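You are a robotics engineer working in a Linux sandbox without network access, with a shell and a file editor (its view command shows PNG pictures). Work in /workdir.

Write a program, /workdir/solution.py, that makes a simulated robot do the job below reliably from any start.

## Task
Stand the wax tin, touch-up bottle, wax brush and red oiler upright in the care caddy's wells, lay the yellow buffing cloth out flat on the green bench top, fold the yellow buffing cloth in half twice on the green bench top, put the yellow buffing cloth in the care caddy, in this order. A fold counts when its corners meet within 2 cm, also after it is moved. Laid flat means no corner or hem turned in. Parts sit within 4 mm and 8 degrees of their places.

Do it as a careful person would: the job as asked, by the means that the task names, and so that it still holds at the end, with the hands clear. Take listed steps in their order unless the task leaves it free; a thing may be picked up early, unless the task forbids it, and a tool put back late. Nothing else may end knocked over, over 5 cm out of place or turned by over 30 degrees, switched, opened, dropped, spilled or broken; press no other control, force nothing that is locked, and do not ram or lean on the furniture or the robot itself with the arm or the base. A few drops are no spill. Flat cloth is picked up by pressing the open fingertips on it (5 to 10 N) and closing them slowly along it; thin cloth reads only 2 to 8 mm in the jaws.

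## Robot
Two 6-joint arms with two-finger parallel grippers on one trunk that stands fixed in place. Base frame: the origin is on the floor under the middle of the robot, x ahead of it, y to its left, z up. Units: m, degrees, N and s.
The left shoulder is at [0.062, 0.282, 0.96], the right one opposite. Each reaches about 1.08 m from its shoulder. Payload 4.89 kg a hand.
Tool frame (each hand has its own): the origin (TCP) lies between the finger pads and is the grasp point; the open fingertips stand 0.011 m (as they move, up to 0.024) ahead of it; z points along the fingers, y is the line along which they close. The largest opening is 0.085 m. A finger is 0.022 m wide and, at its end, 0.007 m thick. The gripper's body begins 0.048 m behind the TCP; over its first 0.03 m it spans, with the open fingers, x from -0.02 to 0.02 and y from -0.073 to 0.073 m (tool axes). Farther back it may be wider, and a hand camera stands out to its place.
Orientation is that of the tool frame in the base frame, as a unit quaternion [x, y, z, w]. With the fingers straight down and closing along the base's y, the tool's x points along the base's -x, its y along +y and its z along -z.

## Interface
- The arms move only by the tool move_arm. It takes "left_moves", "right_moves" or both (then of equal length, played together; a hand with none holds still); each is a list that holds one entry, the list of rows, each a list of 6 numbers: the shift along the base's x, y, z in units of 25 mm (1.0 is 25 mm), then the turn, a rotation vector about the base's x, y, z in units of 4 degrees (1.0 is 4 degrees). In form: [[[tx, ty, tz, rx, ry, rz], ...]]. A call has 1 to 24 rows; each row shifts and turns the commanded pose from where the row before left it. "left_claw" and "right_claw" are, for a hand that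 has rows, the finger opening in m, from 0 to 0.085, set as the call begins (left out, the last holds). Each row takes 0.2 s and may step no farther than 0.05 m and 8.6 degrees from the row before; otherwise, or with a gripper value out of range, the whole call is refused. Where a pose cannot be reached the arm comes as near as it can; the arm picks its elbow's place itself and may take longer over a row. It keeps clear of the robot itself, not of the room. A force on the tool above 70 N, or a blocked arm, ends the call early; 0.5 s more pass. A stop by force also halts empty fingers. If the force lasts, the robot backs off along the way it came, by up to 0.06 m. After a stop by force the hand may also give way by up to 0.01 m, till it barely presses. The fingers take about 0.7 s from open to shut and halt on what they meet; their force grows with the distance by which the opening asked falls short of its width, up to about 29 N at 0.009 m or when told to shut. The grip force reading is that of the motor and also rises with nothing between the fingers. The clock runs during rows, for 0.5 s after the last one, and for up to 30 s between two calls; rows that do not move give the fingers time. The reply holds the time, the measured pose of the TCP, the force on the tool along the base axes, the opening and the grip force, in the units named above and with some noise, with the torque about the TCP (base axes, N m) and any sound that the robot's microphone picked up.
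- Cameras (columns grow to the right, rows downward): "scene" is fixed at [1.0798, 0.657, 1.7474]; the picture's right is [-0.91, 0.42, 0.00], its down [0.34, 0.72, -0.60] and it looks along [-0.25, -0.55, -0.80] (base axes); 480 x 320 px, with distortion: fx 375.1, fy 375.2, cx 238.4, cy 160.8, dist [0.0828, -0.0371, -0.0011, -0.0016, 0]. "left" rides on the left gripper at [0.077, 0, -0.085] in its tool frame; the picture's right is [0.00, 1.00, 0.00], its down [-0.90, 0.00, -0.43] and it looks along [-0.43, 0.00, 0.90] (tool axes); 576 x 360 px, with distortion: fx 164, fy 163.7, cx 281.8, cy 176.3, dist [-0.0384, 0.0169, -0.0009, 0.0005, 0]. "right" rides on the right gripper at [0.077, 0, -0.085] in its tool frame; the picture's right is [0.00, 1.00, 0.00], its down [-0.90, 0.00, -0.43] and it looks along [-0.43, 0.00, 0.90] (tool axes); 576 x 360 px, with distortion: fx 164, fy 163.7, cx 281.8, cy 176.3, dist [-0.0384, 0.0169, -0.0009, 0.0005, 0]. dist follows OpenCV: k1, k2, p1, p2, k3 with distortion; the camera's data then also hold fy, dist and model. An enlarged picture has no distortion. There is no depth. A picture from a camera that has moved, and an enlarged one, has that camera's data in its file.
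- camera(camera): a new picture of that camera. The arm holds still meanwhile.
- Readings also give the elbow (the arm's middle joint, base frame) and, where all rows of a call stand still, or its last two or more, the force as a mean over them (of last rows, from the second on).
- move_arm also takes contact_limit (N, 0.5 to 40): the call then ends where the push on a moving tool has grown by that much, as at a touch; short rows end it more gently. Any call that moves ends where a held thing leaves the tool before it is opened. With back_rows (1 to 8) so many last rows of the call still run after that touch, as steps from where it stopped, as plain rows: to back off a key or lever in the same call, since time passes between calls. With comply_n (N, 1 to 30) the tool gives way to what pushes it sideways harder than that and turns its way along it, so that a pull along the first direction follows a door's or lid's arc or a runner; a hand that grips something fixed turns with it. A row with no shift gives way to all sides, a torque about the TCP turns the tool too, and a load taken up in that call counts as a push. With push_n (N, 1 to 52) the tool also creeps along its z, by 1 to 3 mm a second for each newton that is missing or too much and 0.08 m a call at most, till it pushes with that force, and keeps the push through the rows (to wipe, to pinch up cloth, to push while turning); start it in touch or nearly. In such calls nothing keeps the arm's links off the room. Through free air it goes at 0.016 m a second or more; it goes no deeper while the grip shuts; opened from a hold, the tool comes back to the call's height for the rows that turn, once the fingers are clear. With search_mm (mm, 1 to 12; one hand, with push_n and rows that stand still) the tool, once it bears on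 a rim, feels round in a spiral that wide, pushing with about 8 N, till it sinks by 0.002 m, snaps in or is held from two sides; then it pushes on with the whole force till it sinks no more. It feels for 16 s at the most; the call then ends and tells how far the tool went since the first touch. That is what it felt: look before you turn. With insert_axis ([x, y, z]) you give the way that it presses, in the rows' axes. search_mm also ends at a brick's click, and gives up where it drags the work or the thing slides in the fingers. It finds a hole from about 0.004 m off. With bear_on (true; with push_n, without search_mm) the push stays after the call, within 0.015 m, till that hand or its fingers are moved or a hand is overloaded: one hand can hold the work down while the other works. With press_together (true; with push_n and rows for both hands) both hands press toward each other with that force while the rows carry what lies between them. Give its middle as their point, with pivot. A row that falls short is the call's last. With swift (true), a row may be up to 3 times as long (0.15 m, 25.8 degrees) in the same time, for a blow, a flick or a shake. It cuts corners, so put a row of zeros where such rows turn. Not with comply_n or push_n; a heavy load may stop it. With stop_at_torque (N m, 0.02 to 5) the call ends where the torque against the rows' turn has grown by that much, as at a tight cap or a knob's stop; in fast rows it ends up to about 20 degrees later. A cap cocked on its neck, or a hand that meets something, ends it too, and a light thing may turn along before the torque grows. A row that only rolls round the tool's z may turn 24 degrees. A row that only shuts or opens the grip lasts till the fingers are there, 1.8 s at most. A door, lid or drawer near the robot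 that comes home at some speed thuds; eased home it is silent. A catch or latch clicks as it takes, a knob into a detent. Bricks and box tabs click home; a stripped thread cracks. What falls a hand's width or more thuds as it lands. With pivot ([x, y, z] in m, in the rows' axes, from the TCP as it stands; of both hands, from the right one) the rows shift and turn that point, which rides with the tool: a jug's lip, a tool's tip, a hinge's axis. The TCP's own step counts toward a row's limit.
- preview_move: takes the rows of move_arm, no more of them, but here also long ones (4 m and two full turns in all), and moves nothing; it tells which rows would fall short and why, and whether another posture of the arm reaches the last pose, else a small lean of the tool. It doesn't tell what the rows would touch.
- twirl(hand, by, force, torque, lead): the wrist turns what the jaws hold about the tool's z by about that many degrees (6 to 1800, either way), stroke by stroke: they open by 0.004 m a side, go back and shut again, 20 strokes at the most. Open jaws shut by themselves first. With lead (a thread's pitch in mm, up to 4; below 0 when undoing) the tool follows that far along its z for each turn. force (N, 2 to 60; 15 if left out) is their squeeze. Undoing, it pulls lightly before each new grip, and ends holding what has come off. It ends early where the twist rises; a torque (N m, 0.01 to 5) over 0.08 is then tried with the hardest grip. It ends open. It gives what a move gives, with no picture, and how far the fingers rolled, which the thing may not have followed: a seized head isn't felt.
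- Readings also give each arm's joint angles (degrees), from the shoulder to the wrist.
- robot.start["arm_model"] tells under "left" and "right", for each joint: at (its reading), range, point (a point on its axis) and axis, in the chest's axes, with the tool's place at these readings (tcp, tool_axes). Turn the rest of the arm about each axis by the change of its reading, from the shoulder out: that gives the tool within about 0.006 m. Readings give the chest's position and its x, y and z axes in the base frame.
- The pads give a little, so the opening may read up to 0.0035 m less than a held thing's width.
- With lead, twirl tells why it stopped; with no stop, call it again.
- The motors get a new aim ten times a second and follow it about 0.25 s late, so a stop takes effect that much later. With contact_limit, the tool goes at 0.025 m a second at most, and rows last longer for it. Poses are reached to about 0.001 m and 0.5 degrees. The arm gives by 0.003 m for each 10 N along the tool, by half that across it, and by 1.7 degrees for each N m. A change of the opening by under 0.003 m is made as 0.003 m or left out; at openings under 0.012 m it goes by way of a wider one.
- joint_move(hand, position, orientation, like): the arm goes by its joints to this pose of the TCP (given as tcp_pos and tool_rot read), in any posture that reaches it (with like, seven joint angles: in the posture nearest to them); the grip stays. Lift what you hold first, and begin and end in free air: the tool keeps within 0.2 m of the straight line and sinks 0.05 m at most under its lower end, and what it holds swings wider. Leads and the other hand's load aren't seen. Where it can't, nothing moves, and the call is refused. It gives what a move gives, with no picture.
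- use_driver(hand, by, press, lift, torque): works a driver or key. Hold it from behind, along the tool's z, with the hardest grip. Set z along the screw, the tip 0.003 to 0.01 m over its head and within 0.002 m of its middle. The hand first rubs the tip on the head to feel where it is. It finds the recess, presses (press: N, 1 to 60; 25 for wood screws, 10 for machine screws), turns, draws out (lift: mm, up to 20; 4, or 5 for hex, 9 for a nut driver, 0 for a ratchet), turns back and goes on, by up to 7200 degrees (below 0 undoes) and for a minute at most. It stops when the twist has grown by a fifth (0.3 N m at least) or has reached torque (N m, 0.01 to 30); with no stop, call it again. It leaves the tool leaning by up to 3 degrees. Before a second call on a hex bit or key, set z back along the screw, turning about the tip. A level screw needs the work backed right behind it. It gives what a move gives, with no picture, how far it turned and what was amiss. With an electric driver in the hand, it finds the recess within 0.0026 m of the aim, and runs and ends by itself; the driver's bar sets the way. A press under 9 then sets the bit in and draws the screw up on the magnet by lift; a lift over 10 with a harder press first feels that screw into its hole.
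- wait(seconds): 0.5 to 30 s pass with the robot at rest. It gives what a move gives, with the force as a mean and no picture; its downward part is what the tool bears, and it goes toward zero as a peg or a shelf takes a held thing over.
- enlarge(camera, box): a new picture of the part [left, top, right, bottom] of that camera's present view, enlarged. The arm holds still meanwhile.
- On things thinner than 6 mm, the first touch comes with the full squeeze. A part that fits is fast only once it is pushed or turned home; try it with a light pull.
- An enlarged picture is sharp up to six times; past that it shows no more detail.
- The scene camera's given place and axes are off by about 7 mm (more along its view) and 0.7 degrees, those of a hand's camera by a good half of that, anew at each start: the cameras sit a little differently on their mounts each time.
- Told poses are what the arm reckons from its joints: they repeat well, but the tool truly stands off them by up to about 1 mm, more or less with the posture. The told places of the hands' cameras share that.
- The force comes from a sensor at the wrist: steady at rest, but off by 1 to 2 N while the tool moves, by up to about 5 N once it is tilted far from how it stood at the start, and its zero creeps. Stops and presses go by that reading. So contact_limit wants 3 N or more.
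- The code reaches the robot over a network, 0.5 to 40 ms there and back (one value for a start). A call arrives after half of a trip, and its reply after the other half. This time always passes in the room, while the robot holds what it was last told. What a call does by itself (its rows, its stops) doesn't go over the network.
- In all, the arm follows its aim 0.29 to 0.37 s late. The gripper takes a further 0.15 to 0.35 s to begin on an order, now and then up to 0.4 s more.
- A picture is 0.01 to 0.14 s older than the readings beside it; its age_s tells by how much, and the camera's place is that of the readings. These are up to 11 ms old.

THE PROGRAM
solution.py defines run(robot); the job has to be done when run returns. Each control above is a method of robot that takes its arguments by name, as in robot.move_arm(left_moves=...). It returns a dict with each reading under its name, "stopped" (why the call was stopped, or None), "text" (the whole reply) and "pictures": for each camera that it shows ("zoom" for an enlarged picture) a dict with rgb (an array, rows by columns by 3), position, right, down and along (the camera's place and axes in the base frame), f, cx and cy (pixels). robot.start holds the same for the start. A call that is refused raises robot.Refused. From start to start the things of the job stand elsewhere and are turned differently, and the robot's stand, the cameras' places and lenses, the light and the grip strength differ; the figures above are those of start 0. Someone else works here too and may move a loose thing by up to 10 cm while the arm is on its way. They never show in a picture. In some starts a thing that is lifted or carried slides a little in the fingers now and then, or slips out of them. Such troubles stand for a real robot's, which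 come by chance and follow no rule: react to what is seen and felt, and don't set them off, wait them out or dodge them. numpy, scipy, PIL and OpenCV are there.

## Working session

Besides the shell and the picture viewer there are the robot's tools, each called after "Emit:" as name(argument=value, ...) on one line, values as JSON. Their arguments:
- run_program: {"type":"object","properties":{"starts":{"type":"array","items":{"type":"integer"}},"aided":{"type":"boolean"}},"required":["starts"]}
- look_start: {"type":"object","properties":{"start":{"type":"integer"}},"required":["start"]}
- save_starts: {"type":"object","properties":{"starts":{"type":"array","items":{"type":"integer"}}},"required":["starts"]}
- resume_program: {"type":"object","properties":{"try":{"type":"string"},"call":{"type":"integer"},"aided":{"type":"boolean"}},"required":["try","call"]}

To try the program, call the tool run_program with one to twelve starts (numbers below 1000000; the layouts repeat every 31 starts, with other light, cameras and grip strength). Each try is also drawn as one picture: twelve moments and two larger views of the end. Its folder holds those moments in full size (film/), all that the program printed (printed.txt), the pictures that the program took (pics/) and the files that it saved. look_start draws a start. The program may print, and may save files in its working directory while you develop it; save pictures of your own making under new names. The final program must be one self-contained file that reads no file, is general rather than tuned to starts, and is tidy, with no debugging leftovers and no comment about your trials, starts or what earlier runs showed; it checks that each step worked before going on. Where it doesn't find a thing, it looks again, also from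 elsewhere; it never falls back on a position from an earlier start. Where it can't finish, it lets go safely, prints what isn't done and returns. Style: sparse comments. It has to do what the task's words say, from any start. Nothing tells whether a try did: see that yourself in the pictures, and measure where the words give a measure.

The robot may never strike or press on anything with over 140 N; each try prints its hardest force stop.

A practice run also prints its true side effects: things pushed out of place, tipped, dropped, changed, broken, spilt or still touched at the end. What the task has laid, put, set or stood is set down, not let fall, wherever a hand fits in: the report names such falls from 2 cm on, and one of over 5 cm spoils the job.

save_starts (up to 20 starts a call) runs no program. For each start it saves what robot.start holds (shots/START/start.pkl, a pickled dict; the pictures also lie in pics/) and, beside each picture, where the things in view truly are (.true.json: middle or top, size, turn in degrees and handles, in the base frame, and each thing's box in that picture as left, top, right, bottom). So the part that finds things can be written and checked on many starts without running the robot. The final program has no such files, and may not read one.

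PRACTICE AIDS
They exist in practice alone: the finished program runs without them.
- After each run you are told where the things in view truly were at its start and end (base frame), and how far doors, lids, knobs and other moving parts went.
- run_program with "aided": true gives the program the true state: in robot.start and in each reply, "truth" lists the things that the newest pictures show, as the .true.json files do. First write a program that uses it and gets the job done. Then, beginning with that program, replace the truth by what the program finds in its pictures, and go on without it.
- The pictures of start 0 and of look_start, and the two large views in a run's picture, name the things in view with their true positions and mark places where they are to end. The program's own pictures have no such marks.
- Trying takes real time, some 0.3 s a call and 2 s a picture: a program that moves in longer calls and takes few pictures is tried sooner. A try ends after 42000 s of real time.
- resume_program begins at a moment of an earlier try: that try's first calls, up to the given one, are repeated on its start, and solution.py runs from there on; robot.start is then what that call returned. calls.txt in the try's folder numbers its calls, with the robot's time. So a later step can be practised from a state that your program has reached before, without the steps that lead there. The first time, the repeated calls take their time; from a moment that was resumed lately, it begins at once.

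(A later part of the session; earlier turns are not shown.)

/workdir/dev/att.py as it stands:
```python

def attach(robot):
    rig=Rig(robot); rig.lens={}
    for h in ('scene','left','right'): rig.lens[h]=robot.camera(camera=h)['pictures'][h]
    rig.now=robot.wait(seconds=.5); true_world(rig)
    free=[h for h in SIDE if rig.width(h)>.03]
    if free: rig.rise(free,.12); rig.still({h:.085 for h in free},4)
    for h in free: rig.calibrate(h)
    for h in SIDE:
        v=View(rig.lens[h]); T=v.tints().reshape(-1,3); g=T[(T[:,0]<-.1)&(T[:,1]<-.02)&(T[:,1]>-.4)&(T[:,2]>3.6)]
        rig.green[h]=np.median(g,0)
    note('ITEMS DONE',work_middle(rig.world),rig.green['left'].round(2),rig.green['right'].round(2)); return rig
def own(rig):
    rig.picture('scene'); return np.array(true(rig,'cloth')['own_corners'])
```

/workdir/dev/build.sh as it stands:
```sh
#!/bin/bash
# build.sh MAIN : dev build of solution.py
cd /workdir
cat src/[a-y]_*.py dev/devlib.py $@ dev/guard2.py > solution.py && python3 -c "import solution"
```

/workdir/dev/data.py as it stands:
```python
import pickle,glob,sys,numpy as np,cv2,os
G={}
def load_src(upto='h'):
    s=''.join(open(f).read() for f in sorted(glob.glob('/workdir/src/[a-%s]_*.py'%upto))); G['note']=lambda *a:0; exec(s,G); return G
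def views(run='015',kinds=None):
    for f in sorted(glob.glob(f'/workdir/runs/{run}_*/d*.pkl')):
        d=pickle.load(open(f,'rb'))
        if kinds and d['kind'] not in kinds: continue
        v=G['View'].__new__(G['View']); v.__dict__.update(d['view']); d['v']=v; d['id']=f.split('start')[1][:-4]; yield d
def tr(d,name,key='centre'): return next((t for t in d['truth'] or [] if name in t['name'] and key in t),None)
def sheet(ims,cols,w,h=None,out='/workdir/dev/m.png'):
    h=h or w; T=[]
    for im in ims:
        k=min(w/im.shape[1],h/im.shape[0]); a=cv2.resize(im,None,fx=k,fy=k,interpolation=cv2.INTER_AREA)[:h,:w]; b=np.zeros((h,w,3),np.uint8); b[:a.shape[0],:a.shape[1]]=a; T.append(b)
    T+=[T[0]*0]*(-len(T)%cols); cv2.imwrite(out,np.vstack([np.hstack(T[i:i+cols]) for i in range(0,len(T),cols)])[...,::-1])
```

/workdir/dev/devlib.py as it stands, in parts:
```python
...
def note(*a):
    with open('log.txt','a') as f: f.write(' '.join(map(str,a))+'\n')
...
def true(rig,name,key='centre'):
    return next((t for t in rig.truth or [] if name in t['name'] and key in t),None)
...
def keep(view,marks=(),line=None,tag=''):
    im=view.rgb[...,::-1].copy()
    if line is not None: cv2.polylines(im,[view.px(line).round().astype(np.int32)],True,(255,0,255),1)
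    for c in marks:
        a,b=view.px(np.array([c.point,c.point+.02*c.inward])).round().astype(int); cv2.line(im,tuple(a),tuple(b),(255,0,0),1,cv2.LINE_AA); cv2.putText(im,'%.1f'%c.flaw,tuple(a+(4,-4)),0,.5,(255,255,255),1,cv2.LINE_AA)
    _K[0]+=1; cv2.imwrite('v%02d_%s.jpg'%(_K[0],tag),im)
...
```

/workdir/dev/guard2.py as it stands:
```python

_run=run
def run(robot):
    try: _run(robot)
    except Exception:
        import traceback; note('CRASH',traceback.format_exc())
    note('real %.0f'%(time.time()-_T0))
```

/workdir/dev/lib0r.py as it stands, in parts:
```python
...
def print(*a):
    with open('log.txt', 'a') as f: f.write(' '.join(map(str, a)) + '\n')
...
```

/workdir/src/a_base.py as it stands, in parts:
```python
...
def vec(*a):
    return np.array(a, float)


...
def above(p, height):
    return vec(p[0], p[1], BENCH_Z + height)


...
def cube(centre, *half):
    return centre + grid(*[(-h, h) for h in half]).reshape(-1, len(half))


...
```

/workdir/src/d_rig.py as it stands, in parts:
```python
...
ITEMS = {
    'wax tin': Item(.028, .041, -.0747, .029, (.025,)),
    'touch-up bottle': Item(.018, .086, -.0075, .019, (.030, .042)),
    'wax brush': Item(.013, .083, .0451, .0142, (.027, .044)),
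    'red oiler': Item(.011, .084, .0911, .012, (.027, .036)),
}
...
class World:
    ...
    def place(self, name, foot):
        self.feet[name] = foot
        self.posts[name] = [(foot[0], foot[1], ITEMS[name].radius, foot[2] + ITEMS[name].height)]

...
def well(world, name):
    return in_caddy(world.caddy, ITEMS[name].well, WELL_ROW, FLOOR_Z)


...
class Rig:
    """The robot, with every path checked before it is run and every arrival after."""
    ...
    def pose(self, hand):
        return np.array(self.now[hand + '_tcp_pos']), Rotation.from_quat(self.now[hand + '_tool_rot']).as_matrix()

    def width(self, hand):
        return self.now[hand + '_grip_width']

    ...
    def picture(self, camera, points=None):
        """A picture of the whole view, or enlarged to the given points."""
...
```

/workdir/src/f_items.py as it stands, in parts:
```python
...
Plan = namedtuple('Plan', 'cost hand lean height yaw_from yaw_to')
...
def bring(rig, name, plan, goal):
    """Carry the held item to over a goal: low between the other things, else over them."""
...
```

Emit:
run_program(starts=[94,101,103,107,108,110,115,116,117,120,122,123], aided=true)

```text
start 94: the program ran to its end; ended at 464 s after 290 calls; force stops 0; side effects: ck cloth on the floor; picture: runs/030_start94/film.png
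truly, at the start (base frame, m): care caddy middle [0.899, -0.243, 0.753], turned -41.0 degrees; small wax tin middle [0.706, 0.372, 0.76], turned -111.0 degrees; touch-up bottle middle [0.931, 0.128, 0.783], turned -175.0 degrees; wax brush middle [0.674, 0.093, 0.782], turned -123.0 degrees; red oiler middle [0.726, 0.442, 0.782], turned -68.0 degrees; yellow buffing cloth middle [0.917, 0.307, 0.764], its own corners [[0.859, 0.296, 0.741], [0.928, 0.248, 0.741], [0.883, 0.258, 0.755], [0.86, 0.393, 0.741]], 16% lying open; green bench top top [0.92, -0.025, 0.74], turned -90.0 degrees; care caddy top [0.874, -0.271, 0.746], turned -41.0 degrees; model drawer middle [0.704, 0.645, 0.765], turned -93.0 degrees
truly, at the end (base frame, m): care caddy middle [0.899, -0.243, 0.753], turned -41.0 degrees; small wax tin middle [0.917, -0.11, 0.766], turned -143.0 degrees; touch-up bottle middle [0.964, -0.155, 0.789], turned 139.0 degrees; wax brush middle [1.006, -0.19, 0.787], turned -169.0 degrees; red oiler middle [1.04, -0.22, 0.788], turned -69.0 degrees; yellow buffing cloth middle [0.579, 0.283, 0.014], its own corners [[0.64, 0.41, 0.001], [0.532, 0.232, 0.02], [0.676, 0.172, 0.001], [0.669, 0.328, 0.015]], 25% lying open; green bench top top [0.92, -0.025, 0.74], turned -90.0 degrees; care caddy top [0.874, -0.271, 0.746], turned -41.0 degrees; model drawer middle [0.704, 0.645, 0.765], turned -93.0 degrees; model drawer middle [0.704, 0.775, 0.765], turned -88.0 degrees
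Stopped because the cloth is not in view. Not done: folding the cloth and putting it in the caddy.

start 101: the program ran to its end; ended at 687 s after 391 calls; force stops 0; side effects: none; picture: runs/030_start101/film.png
truly, at the start (base frame, m): care caddy middle [0.904, -0.382, 0.753], turned -30.0 degrees; small wax tin middle [0.738, 0.075, 0.76], turned -47.0 degrees; touch-up bottle middle [0.687, -0.059, 0.783], turned -9.0 degrees; wax brush middle [0.745, 0.168, 0.782], turned 21.0 degrees; red oiler middle [0.765, 0.29, 0.782], turned -106.0 degrees; yellow buffing cloth middle [0.926, 0.154, 0.763], its own corners [[0.876, 0.126, 0.741], [0.973, 0.063, 0.741], [0.899, 0.126, 0.797], [0.869, 0.274, 0.741]], 20% lying open; green bench top top [0.92, -0.125, 0.74], turned -90.0 degrees; care caddy top [0.885, -0.415, 0.746], turned -30.0 degrees; model drawer middle [0.704, 0.545, 0.765], turned -93.0 degrees; bed slat middle [0.89, 0.488, 0.753], turned -90.0 degrees; bed slat middle [0.89, 0.529, 0.753], turned -90.0 degrees
truly, at the end (base frame, m): care caddy middle [0.904, -0.382, 0.753], turned -30.0 degrees; small wax tin middle [0.895, -0.249, 0.766], turned -57.0 degrees; touch-up bottle middle [0.952, -0.282, 0.789], turned -18.0 degrees; wax brush middle [0.999, -0.308, 0.788], turned 17.0 degrees; red oiler middle [1.037, -0.332, 0.788], turned -157.0 degrees; yellow buffing cloth middle [0.877, -0.411, 0.749], its own corners [[0.776, -0.447, 0.754], [0.767, -0.435, 0.747], [0.77, -0.435, 0.749], [0.77, -0.441, 0.747]], 27% lying open; green bench top top [0.92, -0.125, 0.74], turned -90.0 degrees; care caddy top [0.885, -0.415, 0.746], turned -30.0 degrees; model drawer middle [0.704, 0.545, 0.765], turned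 -93.0 degrees; model drawer middle [0.704, 0.675, 0.765], turned -88.0 degrees

start 103: the program ran to its end; ended at 721 s after 396 calls; force stops 0; side effects: none; picture: runs/030_start103/film.png
truly, at the start (base frame, m): care caddy middle [0.831, -0.372, 0.753], turned -36.0 degrees; small wax tin middle [0.846, 0.018, 0.76], turned -49.0 degrees; touch-up bottle middle [0.757, 0.028, 0.783], turned -37.0 degrees; wax brush middle [0.759, 0.363, 0.782], turned -8.0 degrees; red oiler middle [0.767, 0.174, 0.782], turned -37.0 degrees; yellow buffing cloth middle [0.907, 0.193, 0.765], its own corners [[0.851, 0.197, 0.741], [0.902, 0.104, 0.741], [0.864, 0.191, 0.786], [0.911, 0.332, 0.745]], 17% lying open; green bench top top [0.92, -0.125, 0.74], turned -90.0 degrees; care caddy top [0.808, -0.402, 0.746], turned -36.0 degrees
truly, at the end (base frame, m): care caddy middle [0.831, -0.372, 0.753], turned -36.0 degrees; small wax tin middle [0.835, -0.239, 0.766], turned -56.0 degrees; touch-up bottle middle [0.889, -0.278, 0.789], turned -50.0 degrees; wax brush middle [0.932, -0.309, 0.788], turned -20.0 degrees; red oiler middle [0.969, -0.336, 0.788], turned -71.0 degrees; yellow buffing cloth middle [0.799, -0.401, 0.751], its own corners [[0.691, -0.418, 0.752], [0.688, -0.429, 0.747], [0.687, -0.42, 0.748], [0.688, -0.415, 0.749]], 27% lying open; green bench top top [0.92, -0.125, 0.74], turned -90.0 degrees; care caddy top [0.808, -0.402, 0.746], turned -36.0 degrees; model drawer middle [0.704, 0.545, 0.765], turned -93.0 degrees; model drawer middle [0.704, 0.675, 0.765], turned -88.0 degrees

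start 107: the program ran to its end; ended at 681 s after 401 calls; force stops 0; side effects: ck cloth on the floor; picture: runs/030_start107/film.png
truly, at the start (base frame, m): care caddy middle [0.832, -0.354, 0.753], turned -119.0 degrees; small wax tin middle [0.792, -0.115, 0.76], turned -56.0 degrees; touch-up bottle middle [0.699, -0.078, 0.783], turned -128.0 degrees; wax brush middle [0.782, 0.05, 0.782], turned 86.0 degrees; red oiler middle [0.786, 0.26, 0.782], turned 74.0 degrees; yellow buffing cloth middle [0.918, 0.18, 0.764], its own corners [[0.876, 0.187, 0.741], [0.917, 0.08, 0.741], [0.866, 0.148, 0.766], [0.898, 0.266, 0.744]], 15% lying open; green bench top top [0.92, -0.125, 0.74], turned -90.0 degrees; care caddy top [0.799, -0.336, 0.746], turned -119.0 degrees; model drawer middle [0.704, 0.545, 0.765], turned -93.0 degrees; bed slat middle [0.89, 0.488, 0.753], turned -90.0 degrees; bed slat middle [0.89, 0.529, 0.753], turned -90.0 degrees; bed slat middle [0.89, 0.57, 0.753], turned -90.0 degrees
truly, at the end (base frame, m): care caddy middle [0.832, -0.355, 0.753], turned -119.0 degrees; small wax tin middle [0.965, -0.343, 0.766], turned -65.0 degrees; touch-up bottle middle [0.931, -0.402, 0.789], turned -118.0 degrees; wax brush middle [0.905, -0.448, 0.788], turned 102.0 degrees; red oiler middle [0.884, -0.489, 0.788], turned 16.0 degrees; yellow buffing cloth middle [0.627, 0.197, 0.014], its own corners [[0.59, 0.116, 0.001], [0.633, 0.132, 0.012], [0.558, 0.268, 0.006], [0.699, 0.081, 0.001]], 22% lying open; green bench top top [0.92, -0.125, 0.74], turned -90.0 degrees; care caddy top [0.799, -0.336, 0.746], turned -119.0 degrees; model drawer middle [0.704, 0.545, 0.765], turned -93.0 degrees; model drawer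 middle [0.704, 0.675, 0.765], turned -88.0 degrees
Stopped because the cloth is not in view. Not done: folding the cloth and putting it in the caddy.

start 108: the program ran to its end; ended at 1284 s after 713 calls; force stops 0; side effects: none; picture: runs/030_start108/film.png
truly, at the start (base frame, m): care caddy middle [0.861, -0.429, 0.753], turned -37.0 degrees; small wax tin middle [0.86, -0.169, 0.76], turned 70.0 degrees; touch-up bottle middle [0.76, 0.156, 0.783], turned -45.0 degrees; wax brush middle [0.7, -0.121, 0.782], turned 146.0 degrees; red oiler middle [0.665, 0.299, 0.782], turned 167.0 degrees; yellow buffing cloth middle [0.936, 0.176, 0.765], its own corners [[0.894, 0.171, 0.741], [0.932, 0.073, 0.741], [0.884, 0.14, 0.762], [0.912, 0.257, 0.741]], 16% lying open; green bench top top [0.92, -0.125, 0.74], turned -90.0 degrees; care caddy top [0.838, -0.459, 0.746], turned -37.0 degrees
truly, at the end (base frame, m): care caddy middle [0.861, -0.429, 0.753], turned -37.0 degrees; small wax tin middle [0.866, -0.295, 0.766], turned 61.0 degrees; touch-up bottle middle [0.92, -0.335, 0.789], turned -49.0 degrees; wax brush middle [0.963, -0.367, 0.788], turned 138.0 degrees; red oiler middle [0.998, -0.395, 0.788], turned 98.0 degrees; yellow buffing cloth middle [0.828, -0.459, 0.749], its own corners [[0.719, -0.479, 0.749], [0.718, -0.481, 0.747], [0.72, -0.478, 0.752], [0.717, -0.478, 0.75]], 27% lying open; green bench top top [0.92, -0.125, 0.74], turned -90.0 degrees; care caddy top [0.838, -0.459, 0.746], turned -37.0 degrees; model drawer middle [0.704, 0.546, 0.765], turned -93.0 degrees; model drawer middle [0.704, 0.675, 0.765], turned -88.0 degrees

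start 110: the program ran to its end; ended at 254 s after 168 calls; force stops 0; side effects: none; picture: runs/030_start110/film.png
truly, at the start (base frame, m): care caddy middle [0.89, -0.252, 0.753], turned -89.0 degrees; small wax tin middle [0.648, -0.071, 0.76], turned -40.0 degrees; touch-up bottle middle [0.825, -0.062, 0.783], turned -91.0 degrees; wax brush middle [0.746, -0.075, 0.782], turned -94.0 degrees; red oiler middle [0.685, 0.309, 0.782], turned -77.0 degrees; yellow buffing cloth middle [0.904, 0.139, 0.762], its own corners [[0.872, 0.147, 0.741], [0.926, 0.049, 0.741], [0.868, 0.122, 0.756], [0.864, 0.209, 0.746]], 17% lying open; green bench top top [0.92, -0.125, 0.74], turned -90.0 degrees; care caddy top [0.852, -0.252, 0.746], turned -89.0 degrees
truly, at the end (base frame, m): care caddy middle [0.928, -0.272, 0.753], turned -80.0 degrees; small wax tin middle [1.022, -0.179, 0.766], turned -33.0 degrees; touch-up bottle middle [1.034, -0.246, 0.789], turned -65.0 degrees; wax brush middle [1.045, -0.298, 0.787], turned -52.0 degrees; red oiler middle [0.806, -0.318, 0.757], turned 13.0 degrees; yellow buffing cloth middle [0.904, 0.139, 0.762], its own corners [[0.872, 0.147, 0.741], [0.926, 0.049, 0.741], [0.868, 0.122, 0.756], [0.864, 0.209, 0.746]], 17% lying open; green bench top top [0.92, -0.125, 0.74], turned -90.0 degrees; care caddy top [0.891, -0.279, 0.746], turned -80.0 degrees; model drawer middle [0.704, 0.546, 0.765], turned -93.0 degrees; model drawer middle [0.704, 0.675, 0.765], turned -88.0 degrees
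Stopped because the red oiler is not in its well. Not done: standing the red oiler in its well; folding the cloth and putting it in the caddy.

start 115: the program ran to its end; ended at 338 s after 211 calls; force stops 0; side effects: none; picture: runs/030_start115/film.png
truly, at the start (base frame, m): care caddy middle [0.93, -0.376, 0.753], turned 9.0 degrees; small wax tin middle [0.853, -0.122, 0.76], turned -27.0 degrees; touch-up bottle middle [0.657, -0.01, 0.783], turned -74.0 degrees; wax brush middle [0.786, -0.009, 0.782], turned -133.0 degrees; red oiler middle [0.798, 0.094, 0.782], turned 92.0 degrees; yellow buffing cloth middle [0.88, 0.166, 0.761], its own corners [[0.815, 0.142, 0.741], [0.896, 0.076, 0.741], [0.837, 0.112, 0.781], [0.907, 0.279, 0.741]], 19% lying open; green bench top top [0.92, -0.125, 0.74], turned -90.0 degrees; care caddy top [0.936, -0.413, 0.746], turned 9.0 degrees
truly, at the end (base frame, m): care caddy middle [0.925, -0.407, 0.753], turned 1.0 degrees; small wax tin middle [0.848, -0.297, 0.766], turned -36.0 degrees; touch-up bottle middle [0.916, -0.297, 0.789], turned -85.0 degrees; wax brush middle [0.967, -0.296, 0.788], turned -139.0 degrees; red oiler middle [0.815, -0.157, 0.751], turned 101.0 degrees; yellow buffing cloth middle [0.88, 0.166, 0.761], its own corners [[0.815, 0.142, 0.741], [0.896, 0.076, 0.741], [0.837, 0.112, 0.781], [0.907, 0.279, 0.741]], 19% lying open; green bench top top [0.92, -0.125, 0.74], turned -90.0 degrees; care caddy top [0.925, -0.445, 0.746], turned 1.0 degrees; model drawer middle [0.704, 0.545, 0.765], turned -93.0 degrees; model drawer middle [0.704, 0.675, 0.765], turned -88.0 degrees
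Stopped because the red oiler is not in its well. Not done: standing the red oiler in its well; folding the cloth and putting it in the caddy.

start 116: the program ran to its end; ended at 735 s after 411 calls; force stops 0; side effects: none; picture: runs/030_start116/film.png
truly, at the start (base frame, m): care caddy middle [0.858, -0.409, 0.753], turned 48.0 degrees; small wax tin middle [0.787, -0.063, 0.76], turned 105.0 degrees; touch-up bottle middle [0.706, 0.361, 0.783], turned -179.0 degrees; wax brush middle [0.747, 0.159, 0.782], turned 96.0 degrees; red oiler middle [0.634, 0.255, 0.782], turned -99.0 degrees; yellow buffing cloth middle [0.881, 0.215, 0.76], its own corners [[0.84, 0.235, 0.741], [0.868, 0.11, 0.741], [0.819, 0.204, 0.769], [0.907, 0.345, 0.741]], 18% lying open; green bench top top [0.92, -0.125, 0.74], turned -90.0 degrees; care caddy top [0.886, -0.434, 0.746], turned 48.0 degrees; model drawer middle [0.704, 0.545, 0.765], turned -93.0 degrees
truly, at the end (base frame, m): care caddy middle [0.858, -0.409, 0.753], turned 48.0 degrees; small wax tin middle [0.726, -0.392, 0.766], turned 98.0 degrees; touch-up bottle middle [0.77, -0.342, 0.789], turned 173.0 degrees; wax brush middle [0.805, -0.303, 0.788], turned 93.0 degrees; red oiler middle [0.835, -0.268, 0.788], turned -109.0 degrees; yellow buffing cloth middle [0.878, -0.431, 0.752], its own corners [[0.772, -0.445, 0.754], [0.764, -0.439, 0.747], [0.768, -0.44, 0.749], [0.77, -0.443, 0.753]], 26% lying open; green bench top top [0.92, -0.125, 0.74], turned -90.0 degrees; care caddy top [0.886, -0.435, 0.746], turned 48.0 degrees; model drawer middle [0.704, 0.545, 0.765], turned -93.0 degrees; model drawer middle [0.704, 0.675, 0.765], turned -88.0 degrees

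start 117: the program ran to its end; ended at 1328 s after 738 calls; force stops 0; side effects: none; picture: runs/030_start117/film.png
truly, at the start (base frame, m): care caddy middle [0.913, -0.2, 0.753], turned -165.0 degrees; small wax tin middle [0.665, 0.113, 0.76], turned 129.0 degrees; touch-up bottle middle [0.67, 0.25, 0.783], turned 52.0 degrees; wax brush middle [0.766, 0.138, 0.782], turned 97.0 degrees; red oiler middle [0.797, 0.246, 0.782], turned -83.0 degrees; yellow buffing cloth middle [0.939, 0.159, 0.767], its own corners [[0.893, 0.172, 0.741], [0.944, 0.061, 0.745], [0.885, 0.148, 0.765], [0.928, 0.244, 0.741]], 15% lying open; green bench top top [0.92, -0.125, 0.74], turned -90.0 degrees; care caddy top [0.904, -0.163, 0.746], turned -165.0 degrees; model drawer middle [0.704, 0.545, 0.765], turned -93.0 degrees
truly, at the end (base frame, m): care caddy middle [0.908, -0.204, 0.753], turned -169.0 degrees; small wax tin middle [1.004, -0.296, 0.766], turned 103.0 degrees; touch-up bottle middle [0.955, -0.308, 0.789], turned 40.0 degrees; wax brush middle [0.885, -0.32, 0.788], turned 95.0 degrees; red oiler middle [0.841, -0.331, 0.788], turned -120.0 degrees; yellow buffing cloth middle [0.697, 0.106, 0.744], its own corners [[0.617, 0.028, 0.741], [0.622, 0.021, 0.745], [0.616, 0.028, 0.744], [0.617, 0.03, 0.743]], 28% lying open; green bench top top [0.92, -0.125, 0.74], turned -90.0 degrees; care caddy top [0.9, -0.167, 0.746], turned -169.0 degrees; model drawer middle [0.704, 0.545, 0.765], turned -93.0 degrees; model drawer middle [0.704, 0.675, 0.765], turned -88.0 degrees
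Stopped because the cloth does not lie flat. Not done: standing the touch-up bottle in its well; folding the cloth and putting it in the caddy.

start 120: the program ran to its end; ended at 1277 s after 708 calls; force stops 0; side effects: none; picture: runs/030_start120/film.png
truly, at the start (base frame, m): care caddy middle [0.806, -0.356, 0.753], turned -104.0 degrees; small wax tin middle [0.822, -0.092, 0.76], turned 13.0 degrees; touch-up bottle middle [0.774, 0.188, 0.783], turned 59.0 degrees; wax brush middle [0.851, 0.024, 0.782], turned -12.0 degrees; red oiler middle [0.894, -0.077, 0.782], turned -155.0 degrees; yellow buffing cloth middle [0.905, 0.187, 0.762], its own corners [[0.848, 0.184, 0.741], [0.898, 0.104, 0.741], [0.845, 0.149, 0.759], [0.899, 0.318, 0.741]], 18% lying open; green bench top top [0.92, -0.125, 0.74], turned -90.0 degrees; care caddy top [0.769, -0.348, 0.746], turned -104.0 degrees
truly, at the end (base frame, m): care caddy middle [0.804, -0.356, 0.753], turned -105.0 degrees; small wax tin middle [0.931, -0.314, 0.766], turned 6.0 degrees; touch-up bottle middle [0.912, -0.378, 0.789], turned 68.0 degrees; wax brush middle [0.898, -0.427, 0.788], turned 28.0 degrees; red oiler middle [0.887, -0.474, 0.788], turned -111.0 degrees; yellow buffing cloth middle [0.76, -0.347, 0.75], its own corners [[0.665, -0.401, 0.751], [0.662, -0.398, 0.75], [0.659, -0.4, 0.748], [0.664, -0.408, 0.747]], 26% lying open; green bench top top [0.92, -0.125, 0.74], turned -90.0 degrees; care caddy top [0.768, -0.346, 0.746], turned -105.0 degrees; model drawer middle [0.704, 0.546, 0.765], turned -93.0 degrees; model drawer middle [0.704, 0.675, 0.765], turned -88.0 degrees

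start 122: the program ran to its end; ended at 3020 s after 1770 calls; force stops 0; side effects: none; picture: runs/030_start122/film.png
truly, at the start (base frame, m): care caddy middle [0.904, -0.241, 0.753], turned -97.0 degrees; small wax tin middle [0.812, -0.055, 0.76], turned -9.0 degrees; touch-up bottle middle [0.754, 0.195, 0.783], turned 133.0 degrees; wax brush middle [0.833, 0.262, 0.782], turned 75.0 degrees; red oiler middle [0.736, 0.06, 0.782], turned -143.0 degrees; yellow buffing cloth middle [0.961, 0.194, 0.763], its own corners [[0.91, 0.17, 0.741], [1.007, 0.081, 0.744], [0.921, 0.134, 0.773], [0.95, 0.251, 0.741]], 18% lying open; green bench top top [0.97, -0.125, 0.74], turned -90.0 degrees; care caddy top [0.866, -0.236, 0.746], turned -97.0 degrees
truly, at the end (base frame, m): care caddy middle [0.903, -0.241, 0.753], turned -97.0 degrees; small wax tin middle [1.021, -0.18, 0.766], turned -10.0 degrees; touch-up bottle middle [1.012, -0.247, 0.789], turned 152.0 degrees; wax brush middle [1.006, -0.298, 0.788], turned 102.0 degrees; red oiler middle [1.001, -0.344, 0.788], turned -124.0 degrees; yellow buffing cloth middle [0.869, 0.127, 0.743], its own corners [[0.933, 0.321, 0.748], [0.875, 0.033, 0.744], [0.769, -0.077, 0.741], [0.69, 0.249, 0.741]], 76% lying open; green bench top top [0.97, -0.125, 0.74], turned -90.0 degrees; care caddy top [0.865, -0.236, 0.746], turned -97.0 degrees; model drawer middle [0.754, 0.546, 0.765], turned -93.0 degrees; model drawer middle [0.754, 0.675, 0.765], turned -88.0 degrees
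Stopped because the cloth does not lie flat. Not done: folding the cloth and putting it in the caddy.

start 123: the program ran to its end; ended at 224 s after 140 calls; force stops 0; side effects: none; picture: runs/030_start123/film.png
truly, at the start (base frame, m): care caddy middle [0.829, -0.332, 0.753], turned -29.0 degrees; small wax tin middle [0.846, -0.087, 0.76], turned 117.0 degrees; touch-up bottle middle [0.795, 0.013, 0.783], turned 115.0 degrees; wax brush middle [0.709, 0.056, 0.782], turned 119.0 degrees; red oiler middle [0.771, 0.177, 0.782], turned 118.0 degrees; yellow buffing cloth middle [0.887, 0.213, 0.758], its own corners [[0.822, 0.218, 0.741], [0.869, 0.118, 0.741], [0.891, 0.21, 0.777], [0.896, 0.335, 0.76]], 22% lying open; green bench top top [0.92, -0.125, 0.74], turned -90.0 degrees; care caddy top [0.81, -0.365, 0.746], turned -29.0 degrees
truly, at the end (base frame, m): care caddy middle [0.823, -0.329, 0.753], turned -26.0 degrees; small wax tin middle [0.806, -0.198, 0.767], turned 123.0 degrees; touch-up bottle middle [0.878, -0.227, 0.798], turned 106.0 degrees; wax brush middle [0.709, 0.056, 0.782], turned 119.0 degrees; red oiler middle [0.771, 0.177, 0.782], turned 118.0 degrees; yellow buffing cloth middle [0.887, 0.213, 0.758], its own corners [[0.822, 0.218, 0.741], [0.869, 0.118, 0.741], [0.891, 0.21, 0.777], [0.896, 0.335, 0.76]], 22% lying open; green bench top top [0.92, -0.125, 0.74], turned -90.0 degrees; care caddy top [0.807, -0.363, 0.746], turned -26.0 degrees; model drawer middle [0.704, 0.546, 0.765], turned -93.0 degrees; model drawer middle [0.704, 0.675, 0.765], turned -88.0 degrees
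Stopped because the touch-up bottle is not in its well. Not done: standing the touch-up bottle in its well; standing the wax brush in its well; standing the red oiler in its well; folding the cloth and putting it in the caddy.
```

```bash
cd /workdir
for s in 110 115 123; do echo "== $s"; grep -vE "^   (item|cloth|!.*(camera|enlarge))" runs/030_start$s/log.txt | cut -c1-150 | awk '/^ITEM red oiler|^ITEM touch-up/{n++} {print}' | sed -n "$([ $s = 123 ] && echo 1,45p || echo '20,50p')"; done
```

```text
== 110
   look wax brush [ 0.2 -0.3  0. ] 0.68 true [-0.  -0.5  0. ]
   caddy [ 0.2 -0.6  0.2] 0.39
   down wax brush [ 0.4 -0.3 -0.5] yaw 50
   caddy [-0.4 -0.2  0. ] 0.45
   look wax brush [0.2 0.3 0. ] 0.63 true [ 0.4 -0.   0. ]
ITEM red oiler 59 [1.5000e+01 2.7000e-02 4.1398e+01 5.6691e+01]
   look red oiler [1.  1.3 0. ] 0.72 true [ 0.2 -0.8  0. ]
   look red oiler [2.  1.8 0. ] 0.59 true [-1.8 -2.5  0. ]
TROUBLE the red oiler slipped out
   caddy [ 9.2650e-01 -2.7190e-01  2.8048e+02] 0.54
ITEM red oiler 80 [2.8000e+01 2.7000e-02 8.7140e+00 3.6785e+01]
   look red oiler [-6.2 -9.7  0. ] 0.16 true [15.5 -5.8 -3. ]
TROUBLE the red oiler is not where it was
   caddy [ 9.269e-01 -2.719e-01  2.804e+02] 0.54
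ITEM red oiler 93 [2.8000e+01 2.7000e-02 9.1450e+00 3.6776e+01]
   look red oiler [ -3.8 -14.    0. ] 0.16 true [11.2 -7.  -3. ]
TROUBLE the red oiler is not where it was
   caddy [ 9.270e-01 -2.719e-01  2.804e+02] 0.53
TROUBLE the red oiler is not to be seen
   caddy [ 9.2650e-01 -2.7210e-01  2.8056e+02] 0.55
ITEM red oiler 114 [2.8000e+01 2.7000e-02 8.8160e+00 3.6784e+01]
   look red oiler [-7.  -9.8  0. ] 0.16 true [13.5 -7.  -3. ]
TROUBLE the red oiler is not where it was
   caddy [ 9.267e-01 -2.719e-01  2.804e+02] 0.54
ITEM red oiler 127 [2.8000e+01 2.7000e-02 9.2800e+00 3.6775e+01]
   look red oiler [ -5.  -15.5   0. ] 0.16 true [14.  -7.3 -3. ]
TROUBLE the red oiler is not where it was
   caddy [ 9.2650e-01 -2.7170e-01  2.8048e+02] 0.53
ITEM red oiler 140 [2.8000e+01 2.7000e-02 8.7130e+00 3.6796e+01]
   look red oiler [-5.8 -9.3  0. ] 0.16 true [16.  -6.3 -3. ]
TROUBLE the red oiler is not where it was
== 115
   look wax brush [ 0.8 -1.2  0. ] 0.67 true [ 0.5 -0.3  0. ]
   caddy [1.  0.  0.2] 0.33
   down wax brush [0.6 0.4 0. ] yaw 22
   caddy [0.  0.2 0. ] 0.37
   look wax brush [-0.8 -0.3  0. ] 0.71 true [1.4 0.7 0. ]
ITEM red oiler 59 [15.     0.036 26.33  12.01 ]
   look red oiler [0.5 0.5 0. ] 0.75 true [ 1.  -0.5  0. ]
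   look red oiler [1.2 0.  0. ] 0.7 true [-0.3 -0.5  0. ]
TROUBLE the red oiler slipped out
   caddy [ 0.9226 -0.4059  0.84  ] 0.4
ITEM red oiler 79 [ 1.5000e+01  3.6000e-02  4.3538e+01 -5.1600e-01]
   look red oiler [3.  1.5 0. ] 0.68 true [-0.  -0.3  0. ]
   look red oiler [1.  0.8 0. ] 0.49 true [-1. -1.  0.]
   caddy [2.9 1.1 0.3] 0.28
   down red oiler [-0.  -0.1 20.6] yaw -1
   ! 93 move_arm the right tool went since the first touch: [0.0026, -0.0044, -0.0027]
   searched [ 2.5 -4.6 18.1]
TROUBLE the red oiler does not go into its well
   caddy [ 0.9207 -0.4071  0.84  ] 0.44
ITEM red oiler 107 [15.     0.036  9.569 -0.59 ]
   look red oiler [-3.2 -2.   0. ] 0.52 true [ 7.2  2.5 -1. ]
   look red oiler [-19.2  -3.3   0. ] 0.42 true [26.5  5.7 -1. ]
TROUBLE the red oiler is not where it was
   caddy [  0.9201  -0.4072 361.08  ] 0.4
ITEM red oiler 124 [15.     0.036 -0.478 -0.574]
   look red oiler [0.5 3.  0. ] 0.5 true [ 8.5 -1.  -1. ]
   look red oiler [-18.   -3.3   0. ] 0.38 true [26.5  2.2 -1. ]
TROUBLE the red oiler is not where it was
   caddy [ 0.9205 -0.4066  0.76  ] 0.42
ITEM red oiler 141 [15.     0.036 -0.416 -0.567]
   look red oiler [9.8 6.  0. ] 0.51 true [11.7 -2.8 -1. ]
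== 123
mount left [2.6 5.4 9.3 0.  0.  1.6] 0.29
mount right [0.9 1.8 1.3 0.  0.  1.8] 0.24
   caddy [  0.8265  -0.3333 330.6   ] 0.57
ITEM wax tin 10 [0.    0.025 3.921 6.373]
   look wax tin [1.2 0.3 0. ] 0.79 true [0.2 0.2 0. ]
   look wax tin [-0.2  0.5  0. ] 0.7 true [ 0.5 -0.3  0. ]
   caddy [1.9 1.1 0.1] 0.27
   down wax tin [-0.  0.  0.] yaw 6
   caddy [-0.9  0.2  0. ] 0.4
   look wax tin [ 0.8 -0.3  0. ] 0.84 true [ 0.1 -0.2  0. ]
ITEM touch-up bottle 27 [ 0.     0.03   1.497 -6.255]
   look touch-up bottle [0.8 0.3 0. ] 0.78 true [ 0.5 -0.3  0. ]
   look touch-up bottle [0.5 0.  0. ] 0.65 true [-0.  -0.3  0. ]
   caddy [-0.3  0.9  0.1] 0.24
   down touch-up bottle [-0.5 -0.  19.5] yaw -6
   ! 40 move_arm the right tool went since the first touch: [0.0009, 0.0042, -0.0107]
   searched [0.8 4.1 8.6]
   caddy [-5.2  1.5  3.1] 0.27
   look touch-up bottle [19.2  1.  20. ] 0.3 true [ -4.9  -0.5 -16. ]
TROUBLE the touch-up bottle is not where it was
   caddy [ 8.2150e-01 -3.3100e-01  3.3352e+02] 0.52
ITEM touch-up bottle 54 [ 0.     0.03  -5.865 -5.981]
   look touch-up bottle [ 7.5 -1.   0. ] 0.29 true [ -4.3   0.7 -16. ]
TROUBLE the touch-up bottle is not where it was
   caddy [ 8.2150e-01 -3.3070e-01  3.3364e+02] 0.49
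ITEM touch-up bottle 66 [ 0.     0.03  -5.698 -5.953]
   look touch-up bottle [ 6.8 -3.5  0. ] 0.29 true [ -4.5   0.7 -16. ]
TROUBLE the touch-up bottle is not where it was
   caddy [ 8.2150e-01 -3.3120e-01  3.3352e+02] 0.51
ITEM touch-up bottle 78 [ 0.     0.03  -5.79  -5.995]
   look touch-up bottle [ 8.2 -2.   0. ] 0.3 true [ -3.8   0.7 -16. ]
TROUBLE the touch-up bottle is not where it was
   caddy [ 8.2140e-01 -3.3080e-01  3.3352e+02] 0.51
ITEM touch-up bottle 90 [ 0.     0.03  -5.797 -5.967]
   look touch-up bottle [ 7.7 -1.5  0. ] 0.3 true [ -4.8   0.2 -16. ]
TROUBLE the touch-up bottle is not where it was
   caddy [ 8.217e-01 -3.310e-01  3.336e+02] 0.48
ITEM touch-up bottle 102 [ 0.     0.03  -5.728 -5.977]
   look touch-up bottle [ 7.  -2.5  0. ] 0.3 true [ -4.    0.2 -16. ]
TROUBLE the touch-up bottle is not where it was
   caddy [ 8.2150e-01 -3.3140e-01  3.3352e+02] 0.52
ITEM touch-up bottle 114 [ 0.     0.03  -5.876 -6.009]
   look touch-up bottle [9.  0.5 0. ] 0.3 true [ -4.5  -0.5 -16. ]
TROUBLE the touch-up bottle is not where it was
   caddy [ 8.2170e-01 -3.3060e-01  3.3352e+02] 0.5
```

```bash
cd /workdir && grep -E "^   (item|caddy|!)" runs/030_start115/log.txt | sed -n '1,5p;12,22p' | cut -c1-140; sed -n '60,72p' runs/030_start115/calls.txt | tr '\n' ';'; echo; sed -n '60,74p' runs/030_start110/calls.txt | tr '\n' ';'; echo; ls runs/030_start115/pics | grep png | sed -n '20,34p' | tr '\n' ' '; ls runs/030_start115/film | tr '\n' ' '; cd dev; cat > t26.py <<'E'
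from data import *
globals().update(load_src())
ims=[]
for k in ('110','115'):
    D=[d for d in views('030') if d['id'].startswith(k)]
    i=[j for j,d in enumerate(D) if d.get('name')=='red oiler'][1]
    for j in (i-1,i,i+1):
        d=D[j]; ims.append(d['v'].rgb); print(d['id'],d['kind'],np.round(d['poses']['right'][0],3),round(d['poses']['right'][2],4),[(t['name'][-6:],t['centre']) for t in d['truth'] if 'centre' in t and ('oil' in t['name'] or 'caddy' in t['name'])])
sheet(ims,3,480,320)
E
python3 t26.py
```

```text
   caddy [ 0.9257 -0.3758  9.48  ] 0.49
   item red oiler [0.7965 0.094  0.74  ] 0.63
   item touch-up bottle [ 0.6543 -0.0105  0.74  ] 0.56
   item wax tin [ 0.8483 -0.1225  0.74  ] 0.58
   item wax brush [ 0.784  -0.0097  0.74  ] 0.57
   caddy [ 0.9226 -0.4059  0.84  ] 0.4
   item red oiler [ 0.99   -0.2282  0.74  ] 0.73
   item touch-up bottle [ 0.9152 -0.2978  0.746 ] 0.45
   item wax tin [ 0.846 -0.297  0.746] 0.6
   item wax brush [ 0.9673 -0.2945  0.746 ] 0.54
   caddy [2.9 1.1 0.3] 0.28
   ! 93 move_arm the right tool went since the first touch: [0.0026, -0.0044, -0.0027]
   caddy [ 0.9207 -0.4071  0.84  ] 0.44
   item red oiler [ 0.811  -0.1575  0.74  ] 0.29
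   item touch-up bottle [ 0.9138 -0.2977  0.746 ] 0.47
   item wax tin [ 0.8441 -0.297   0.746 ] 0.62
60 87.2 s move_arm;61 87.2 s enlarge;62 88.2 s move_arm;63 91.2 s move_arm;64 91.2 s enlarge;65 92.2 s move_arm;66 94.2 s move_arm;67 99.8 s move_arm;68 102.4 s move_arm;69 103.9 s move_arm;70 104.8 s move_arm;71 105.8 s move_arm;72 107.7 s move_arm;
60 90.7 s move_arm;61 90.7 s enlarge;62 91.7 s move_arm;63 95.0 s move_arm;64 95.0 s enlarge;65 96.0 s move_arm;66 97.7 s move_arm;67 103.3 s move_arm;68 108.8 s move_arm;69 109.8 s move_arm;70 111.3 s move_arm;71 112.4 s move_arm;72 113.5 s move_arm;73 115.8 s move_arm;74 118.5 s move_arm;
054_zoom.png 058_zoom.png 065_zoom.png 071_zoom.png 072_zoom.png 075_zoom.png 078_zoom.png 091_zoom.png 092_zoom.png 096_zoom.png 097_zoom.png 101_zoom.png 105_zoom.png 111_zoom.png 125_zoom.png 00_0s.png 01_19s.png 02_44s.png 03_62s.png 04_82s.png 05_100s.png 06_129s.png 07_169s.png 08_200s.png 09_241s.png 10_304s.png 11_338s.png 110/d20 item [0.681 0.306 0.88 ] 0.05 [(' caddy', [0.89, -0.252, 0.753]), (' oiler', [0.685, 0.309, 0.782])]
110/d21 item [0.683 0.307 0.792] 0.05 [(' caddy', [0.89, -0.252, 0.753]), (' oiler', [0.685, 0.309, 0.782])]
110/d22 survey [ 0.783 -0.29   1.06 ] 0.0851 [(' caddy', [0.928, -0.272, 0.753]), (' oiler', [0.806, -0.318, 0.757])]
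115/d20 item [0.794 0.093 0.881] 0.0505 [(' caddy', [0.93, -0.376, 0.753]), (' oiler', [0.798, 0.094, 0.782])]
115/d21 item [0.794 0.094 0.802] 0.0505 [(' caddy', [0.93, -0.376, 0.753]), (' oiler', [0.798, 0.094, 0.782])]
115/d22 survey [ 0.782 -0.291  1.06 ] 0.0853 [(' caddy', [0.927, -0.405, 0.753]), (' oiler', [0.993, -0.227, 0.782])]
```

View /workdir/dev/m.png

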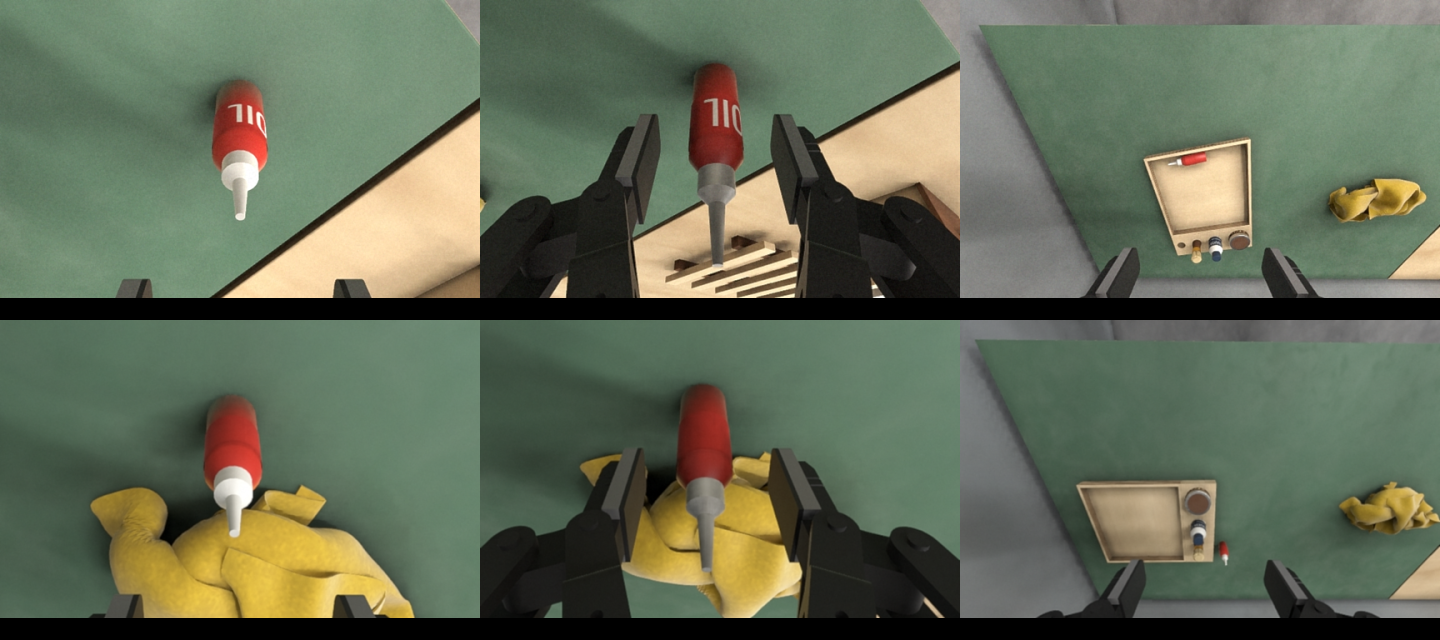

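```bash
cd /workdir && grep -h "ITEM red\|down red" runs/01[56]_*/log.txt runs/030_*/log.txt | cut -c1-75 | awk '{printf "%s ", $0} /down/{print ""}' | sed -E 's/ITEM red oiler [0-9]+//g; s/down red oiler//; s/ +/ /g' | awk '{print}' | cut -c1-90 | sort | awk 'NR%1==0' | head -40 | paste - - | cut -c1-170
cat > dev/x12.py <<'E'

def run(robot):
    rig=attach(robot); W=rig.world; name='red oiler'; h='right'
    W.posts={}
    for n in list(ITEMS)[:3]: W.place(n,well(W,n))
    t=true(rig,'oiler'); W.place(name,above(rig.pose(h)[0]*0+t['centre'],0))
    plan=Plan(0,'right',15,.027,41.4,56.7)
    old=Rig.call
    def call(self,control,**k):
        if control!='move_arm': return old(self,control,**k)
        rows=k['right_moves'][0]
        for i in range(0,len(rows),5):
            r=old(self,control,**dict(k,right_moves=[rows[i:i+5]]))
            p,R=self.pose(h); keep(self.picture(h,cube(p,.04,.04,.06)),tag='snap'); t=true(self,'oiler')
            note('row',i,p.round(3),'w %.4f F %.0f'%(self.width(h),self.now['right_finger_force']),t and ((vec(*t['centre'])-p)*1000).round(),t and t.get('foot_top_z'),t and t.get('tilt'),true(self,'caddy') and true(self,'caddy')['centre'])
        return r
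    Rig.call=call
    bring(rig,name,plan,well(W,name))
E
bash dev/build.sh dev/att.py dev/x12.py
```

```text
 None [ 2.8000e+01 2.7000e-02 -1.5481e+01 -2.6192e+01] [ 0.3 -0.4 3.2] 	 None [ 35. 0.036 -25.839 -26.197] [-0.1 0.1 -0.8] yaw -26 
 [ 0. 0.027 -10.31 -10.722] [0.4 0.1 0. ] 	 [ 0. 0.027 -5.533 -9.103] [ 0.9 0.7 -0.4] yaw -9 
 [ 0. 0.027 -7.382 -12.291] [ 0.1 -0.4 34.8] yaw -12 	 [ 0. 0.027 -8.475 -12.109] [ 0.7 -0.3 2.7] yaw -12 
 [ 0. 0.027 23.204 21.753] [ 0. -0. 0.] 	 [ 0.0000e+00 2.7000e-02 1.1690e+01 -3.0521e+01] [-0.1 -0.4 -0.1] 
 [ 1.5000e+01 2.7000e-02 3.5885e+01 -2.2005e+01] [-0.4 -0.3 0.4] 	 [ 1.5000e+01 2.7000e-02 4.4910e+00 -4.6956e+01] [ 0.5 -0.7 0.7] yaw -47 
 [ 1.5000e+01 3.6000e-02 1.1723e+01 -3.6729e+01] [0.4 0.4 0.7] 	 [ 2.20000e+01 2.70000e-02 3.55090e+01 -1.04072e+02] [-8.0000e+00 2.7000e-02 2.9407e+01 5.
 [ 2.2000e+01 2.7000e-02 3.5384e+01 -3.9760e+00] [ 1. -0.1 0.2] 	 [ 2.2000e+01 2.7000e-02 3.7506e+01 -1.2716e+01] [ 0.2 -0.2 18.9] 
 [ 2.2000e+01 2.7000e-02 3.7543e+01 -1.2644e+01] [ 0.1 0.1 -0.4] yaw -13 	 [ 2.2000e+01 2.7000e-02 3.8151e+01 -1.3310e+00] [-0.1 -1. 19.3] yaw -1 
 [ 2.2000e+01 2.7000e-02 3.8799e+01 -7.4278e+01] [-0.2 -0.3 19.9] yaw -74 	 [ 2.200e+01 2.700e-02 3.449e+01 -3.362e+00] [ 0.2 -0.1 19.9] yaw -3 
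 [ 22. 0.036 -22.595 -22.716] [-0. -0.1 0.1] 	 [ 8. 0.027 1.692 -23.195] [ 0. 0.2 -0.3] 
 [ 8. 0.027 11.543 -23.203] [0.6 0.4 0.3] yaw -23 	 [ 8.0000e+00 2.7000e-02 4.1084e+01 -7.1960e+00] [ 0. -0.6 19.3] yaw -7 
 [ 8.0000e+00 2.7000e-02 4.1743e+01 -2.6652e+01] [ 0.2 -0. 0.4] yaw -27 	 [-1.5000e+01 3.6000e-02 3.1276e+01 4.4890e+01] [-0.2 -0.3 -0.4] yaw 45 
 [0.0000e+00 2.7000e-02 1.3623e+01 5.6974e+01] [ 0.6 -0.2 -0.8] yaw 57 	 [0.0000e+00 2.7000e-02 3.1313e+01 6.1097e+01] [-0.5 0.6 -0.2] 
 [0.0000e+00 2.7000e-02 3.2274e+01 6.3418e+01] [0.4 0.5 0.4] yaw 63 	 [1.5000e+01 2.7000e-02 2.6193e+01 4.6488e+01] [0.1 0.1 0.7] yaw 46 
 [1.5000e+01 2.7000e-02 4.1398e+01 5.6691e+01] [2.8000e+01 2.7000e-02 8.7140e+00 3.6785e+0	 [1.5000e+01 2.7000e-02 5.1371e+01 5.6633e+01] [ 0.4 0.6 -0.7] 
 [15. 0.036 9.569 -0.59 ] [15. 0.036 -0.478 -0.574] [15. 0.036 -0.416 -0.567] [15. 0.036 9	 [8.0000e+00 2.7000e-02 3.2617e+01 7.8469e+01] [ 0.1 0.1 -0.2] yaw 78 
 [8.0000e+00 2.7000e-02 4.2456e+01 7.8555e+01] [-0.2 -0.1 -0.3] 	 [8.0000e+00 2.7000e-02 5.1438e+01 8.0790e+01] [0.3 0.3 0.4] yaw 81 
```

Emit:
resume_program(try="030_start110", call=66, aided=true)

```text
start 110: the program ran to its end; ended at 119 s after 29 calls; force stops 0; side effects: ck oiler is still touched; picture: runs/031_start110/film.png
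truly, at the start (base frame, m): care caddy middle [0.89, -0.252, 0.753], turned -89.0 degrees; small wax tin middle [0.648, -0.071, 0.76], turned -40.0 degrees; touch-up bottle middle [0.825, -0.062, 0.783], turned -91.0 degrees; wax brush middle [0.746, -0.075, 0.782], turned -94.0 degrees; red oiler middle [0.685, 0.309, 0.782], turned -77.0 degrees; yellow buffing cloth middle [0.904, 0.139, 0.762], its own corners [[0.872, 0.147, 0.741], [0.926, 0.049, 0.741], [0.868, 0.122, 0.756], [0.864, 0.209, 0.746]], 17% lying open; green bench top top [0.92, -0.125, 0.74], turned -90.0 degrees; care caddy top [0.852, -0.252, 0.746], turned -89.0 degrees
truly, at the end (base frame, m): care caddy middle [0.926, -0.27, 0.753], turned -80.0 degrees; small wax tin middle [1.021, -0.178, 0.766], turned -34.0 degrees; touch-up bottle middle [1.032, -0.245, 0.789], turned -65.0 degrees; wax brush middle [1.044, -0.297, 0.788], turned -53.0 degrees; red oiler middle [1.01, -0.326, 0.803], turned -49.0 degrees; yellow buffing cloth middle [0.904, 0.139, 0.762], its own corners [[0.872, 0.147, 0.741], [0.926, 0.049, 0.741], [0.868, 0.122, 0.756], [0.864, 0.209, 0.746]], 17% lying open; green bench top top [0.92, -0.125, 0.74], turned -90.0 degrees; care caddy top [0.888, -0.277, 0.746], turned -80.0 degrees; model drawer middle [0.704, 0.546, 0.765], turned -93.0 degrees; model drawer middle [0.704, 0.675, 0.765], turned -88.0 degrees
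```

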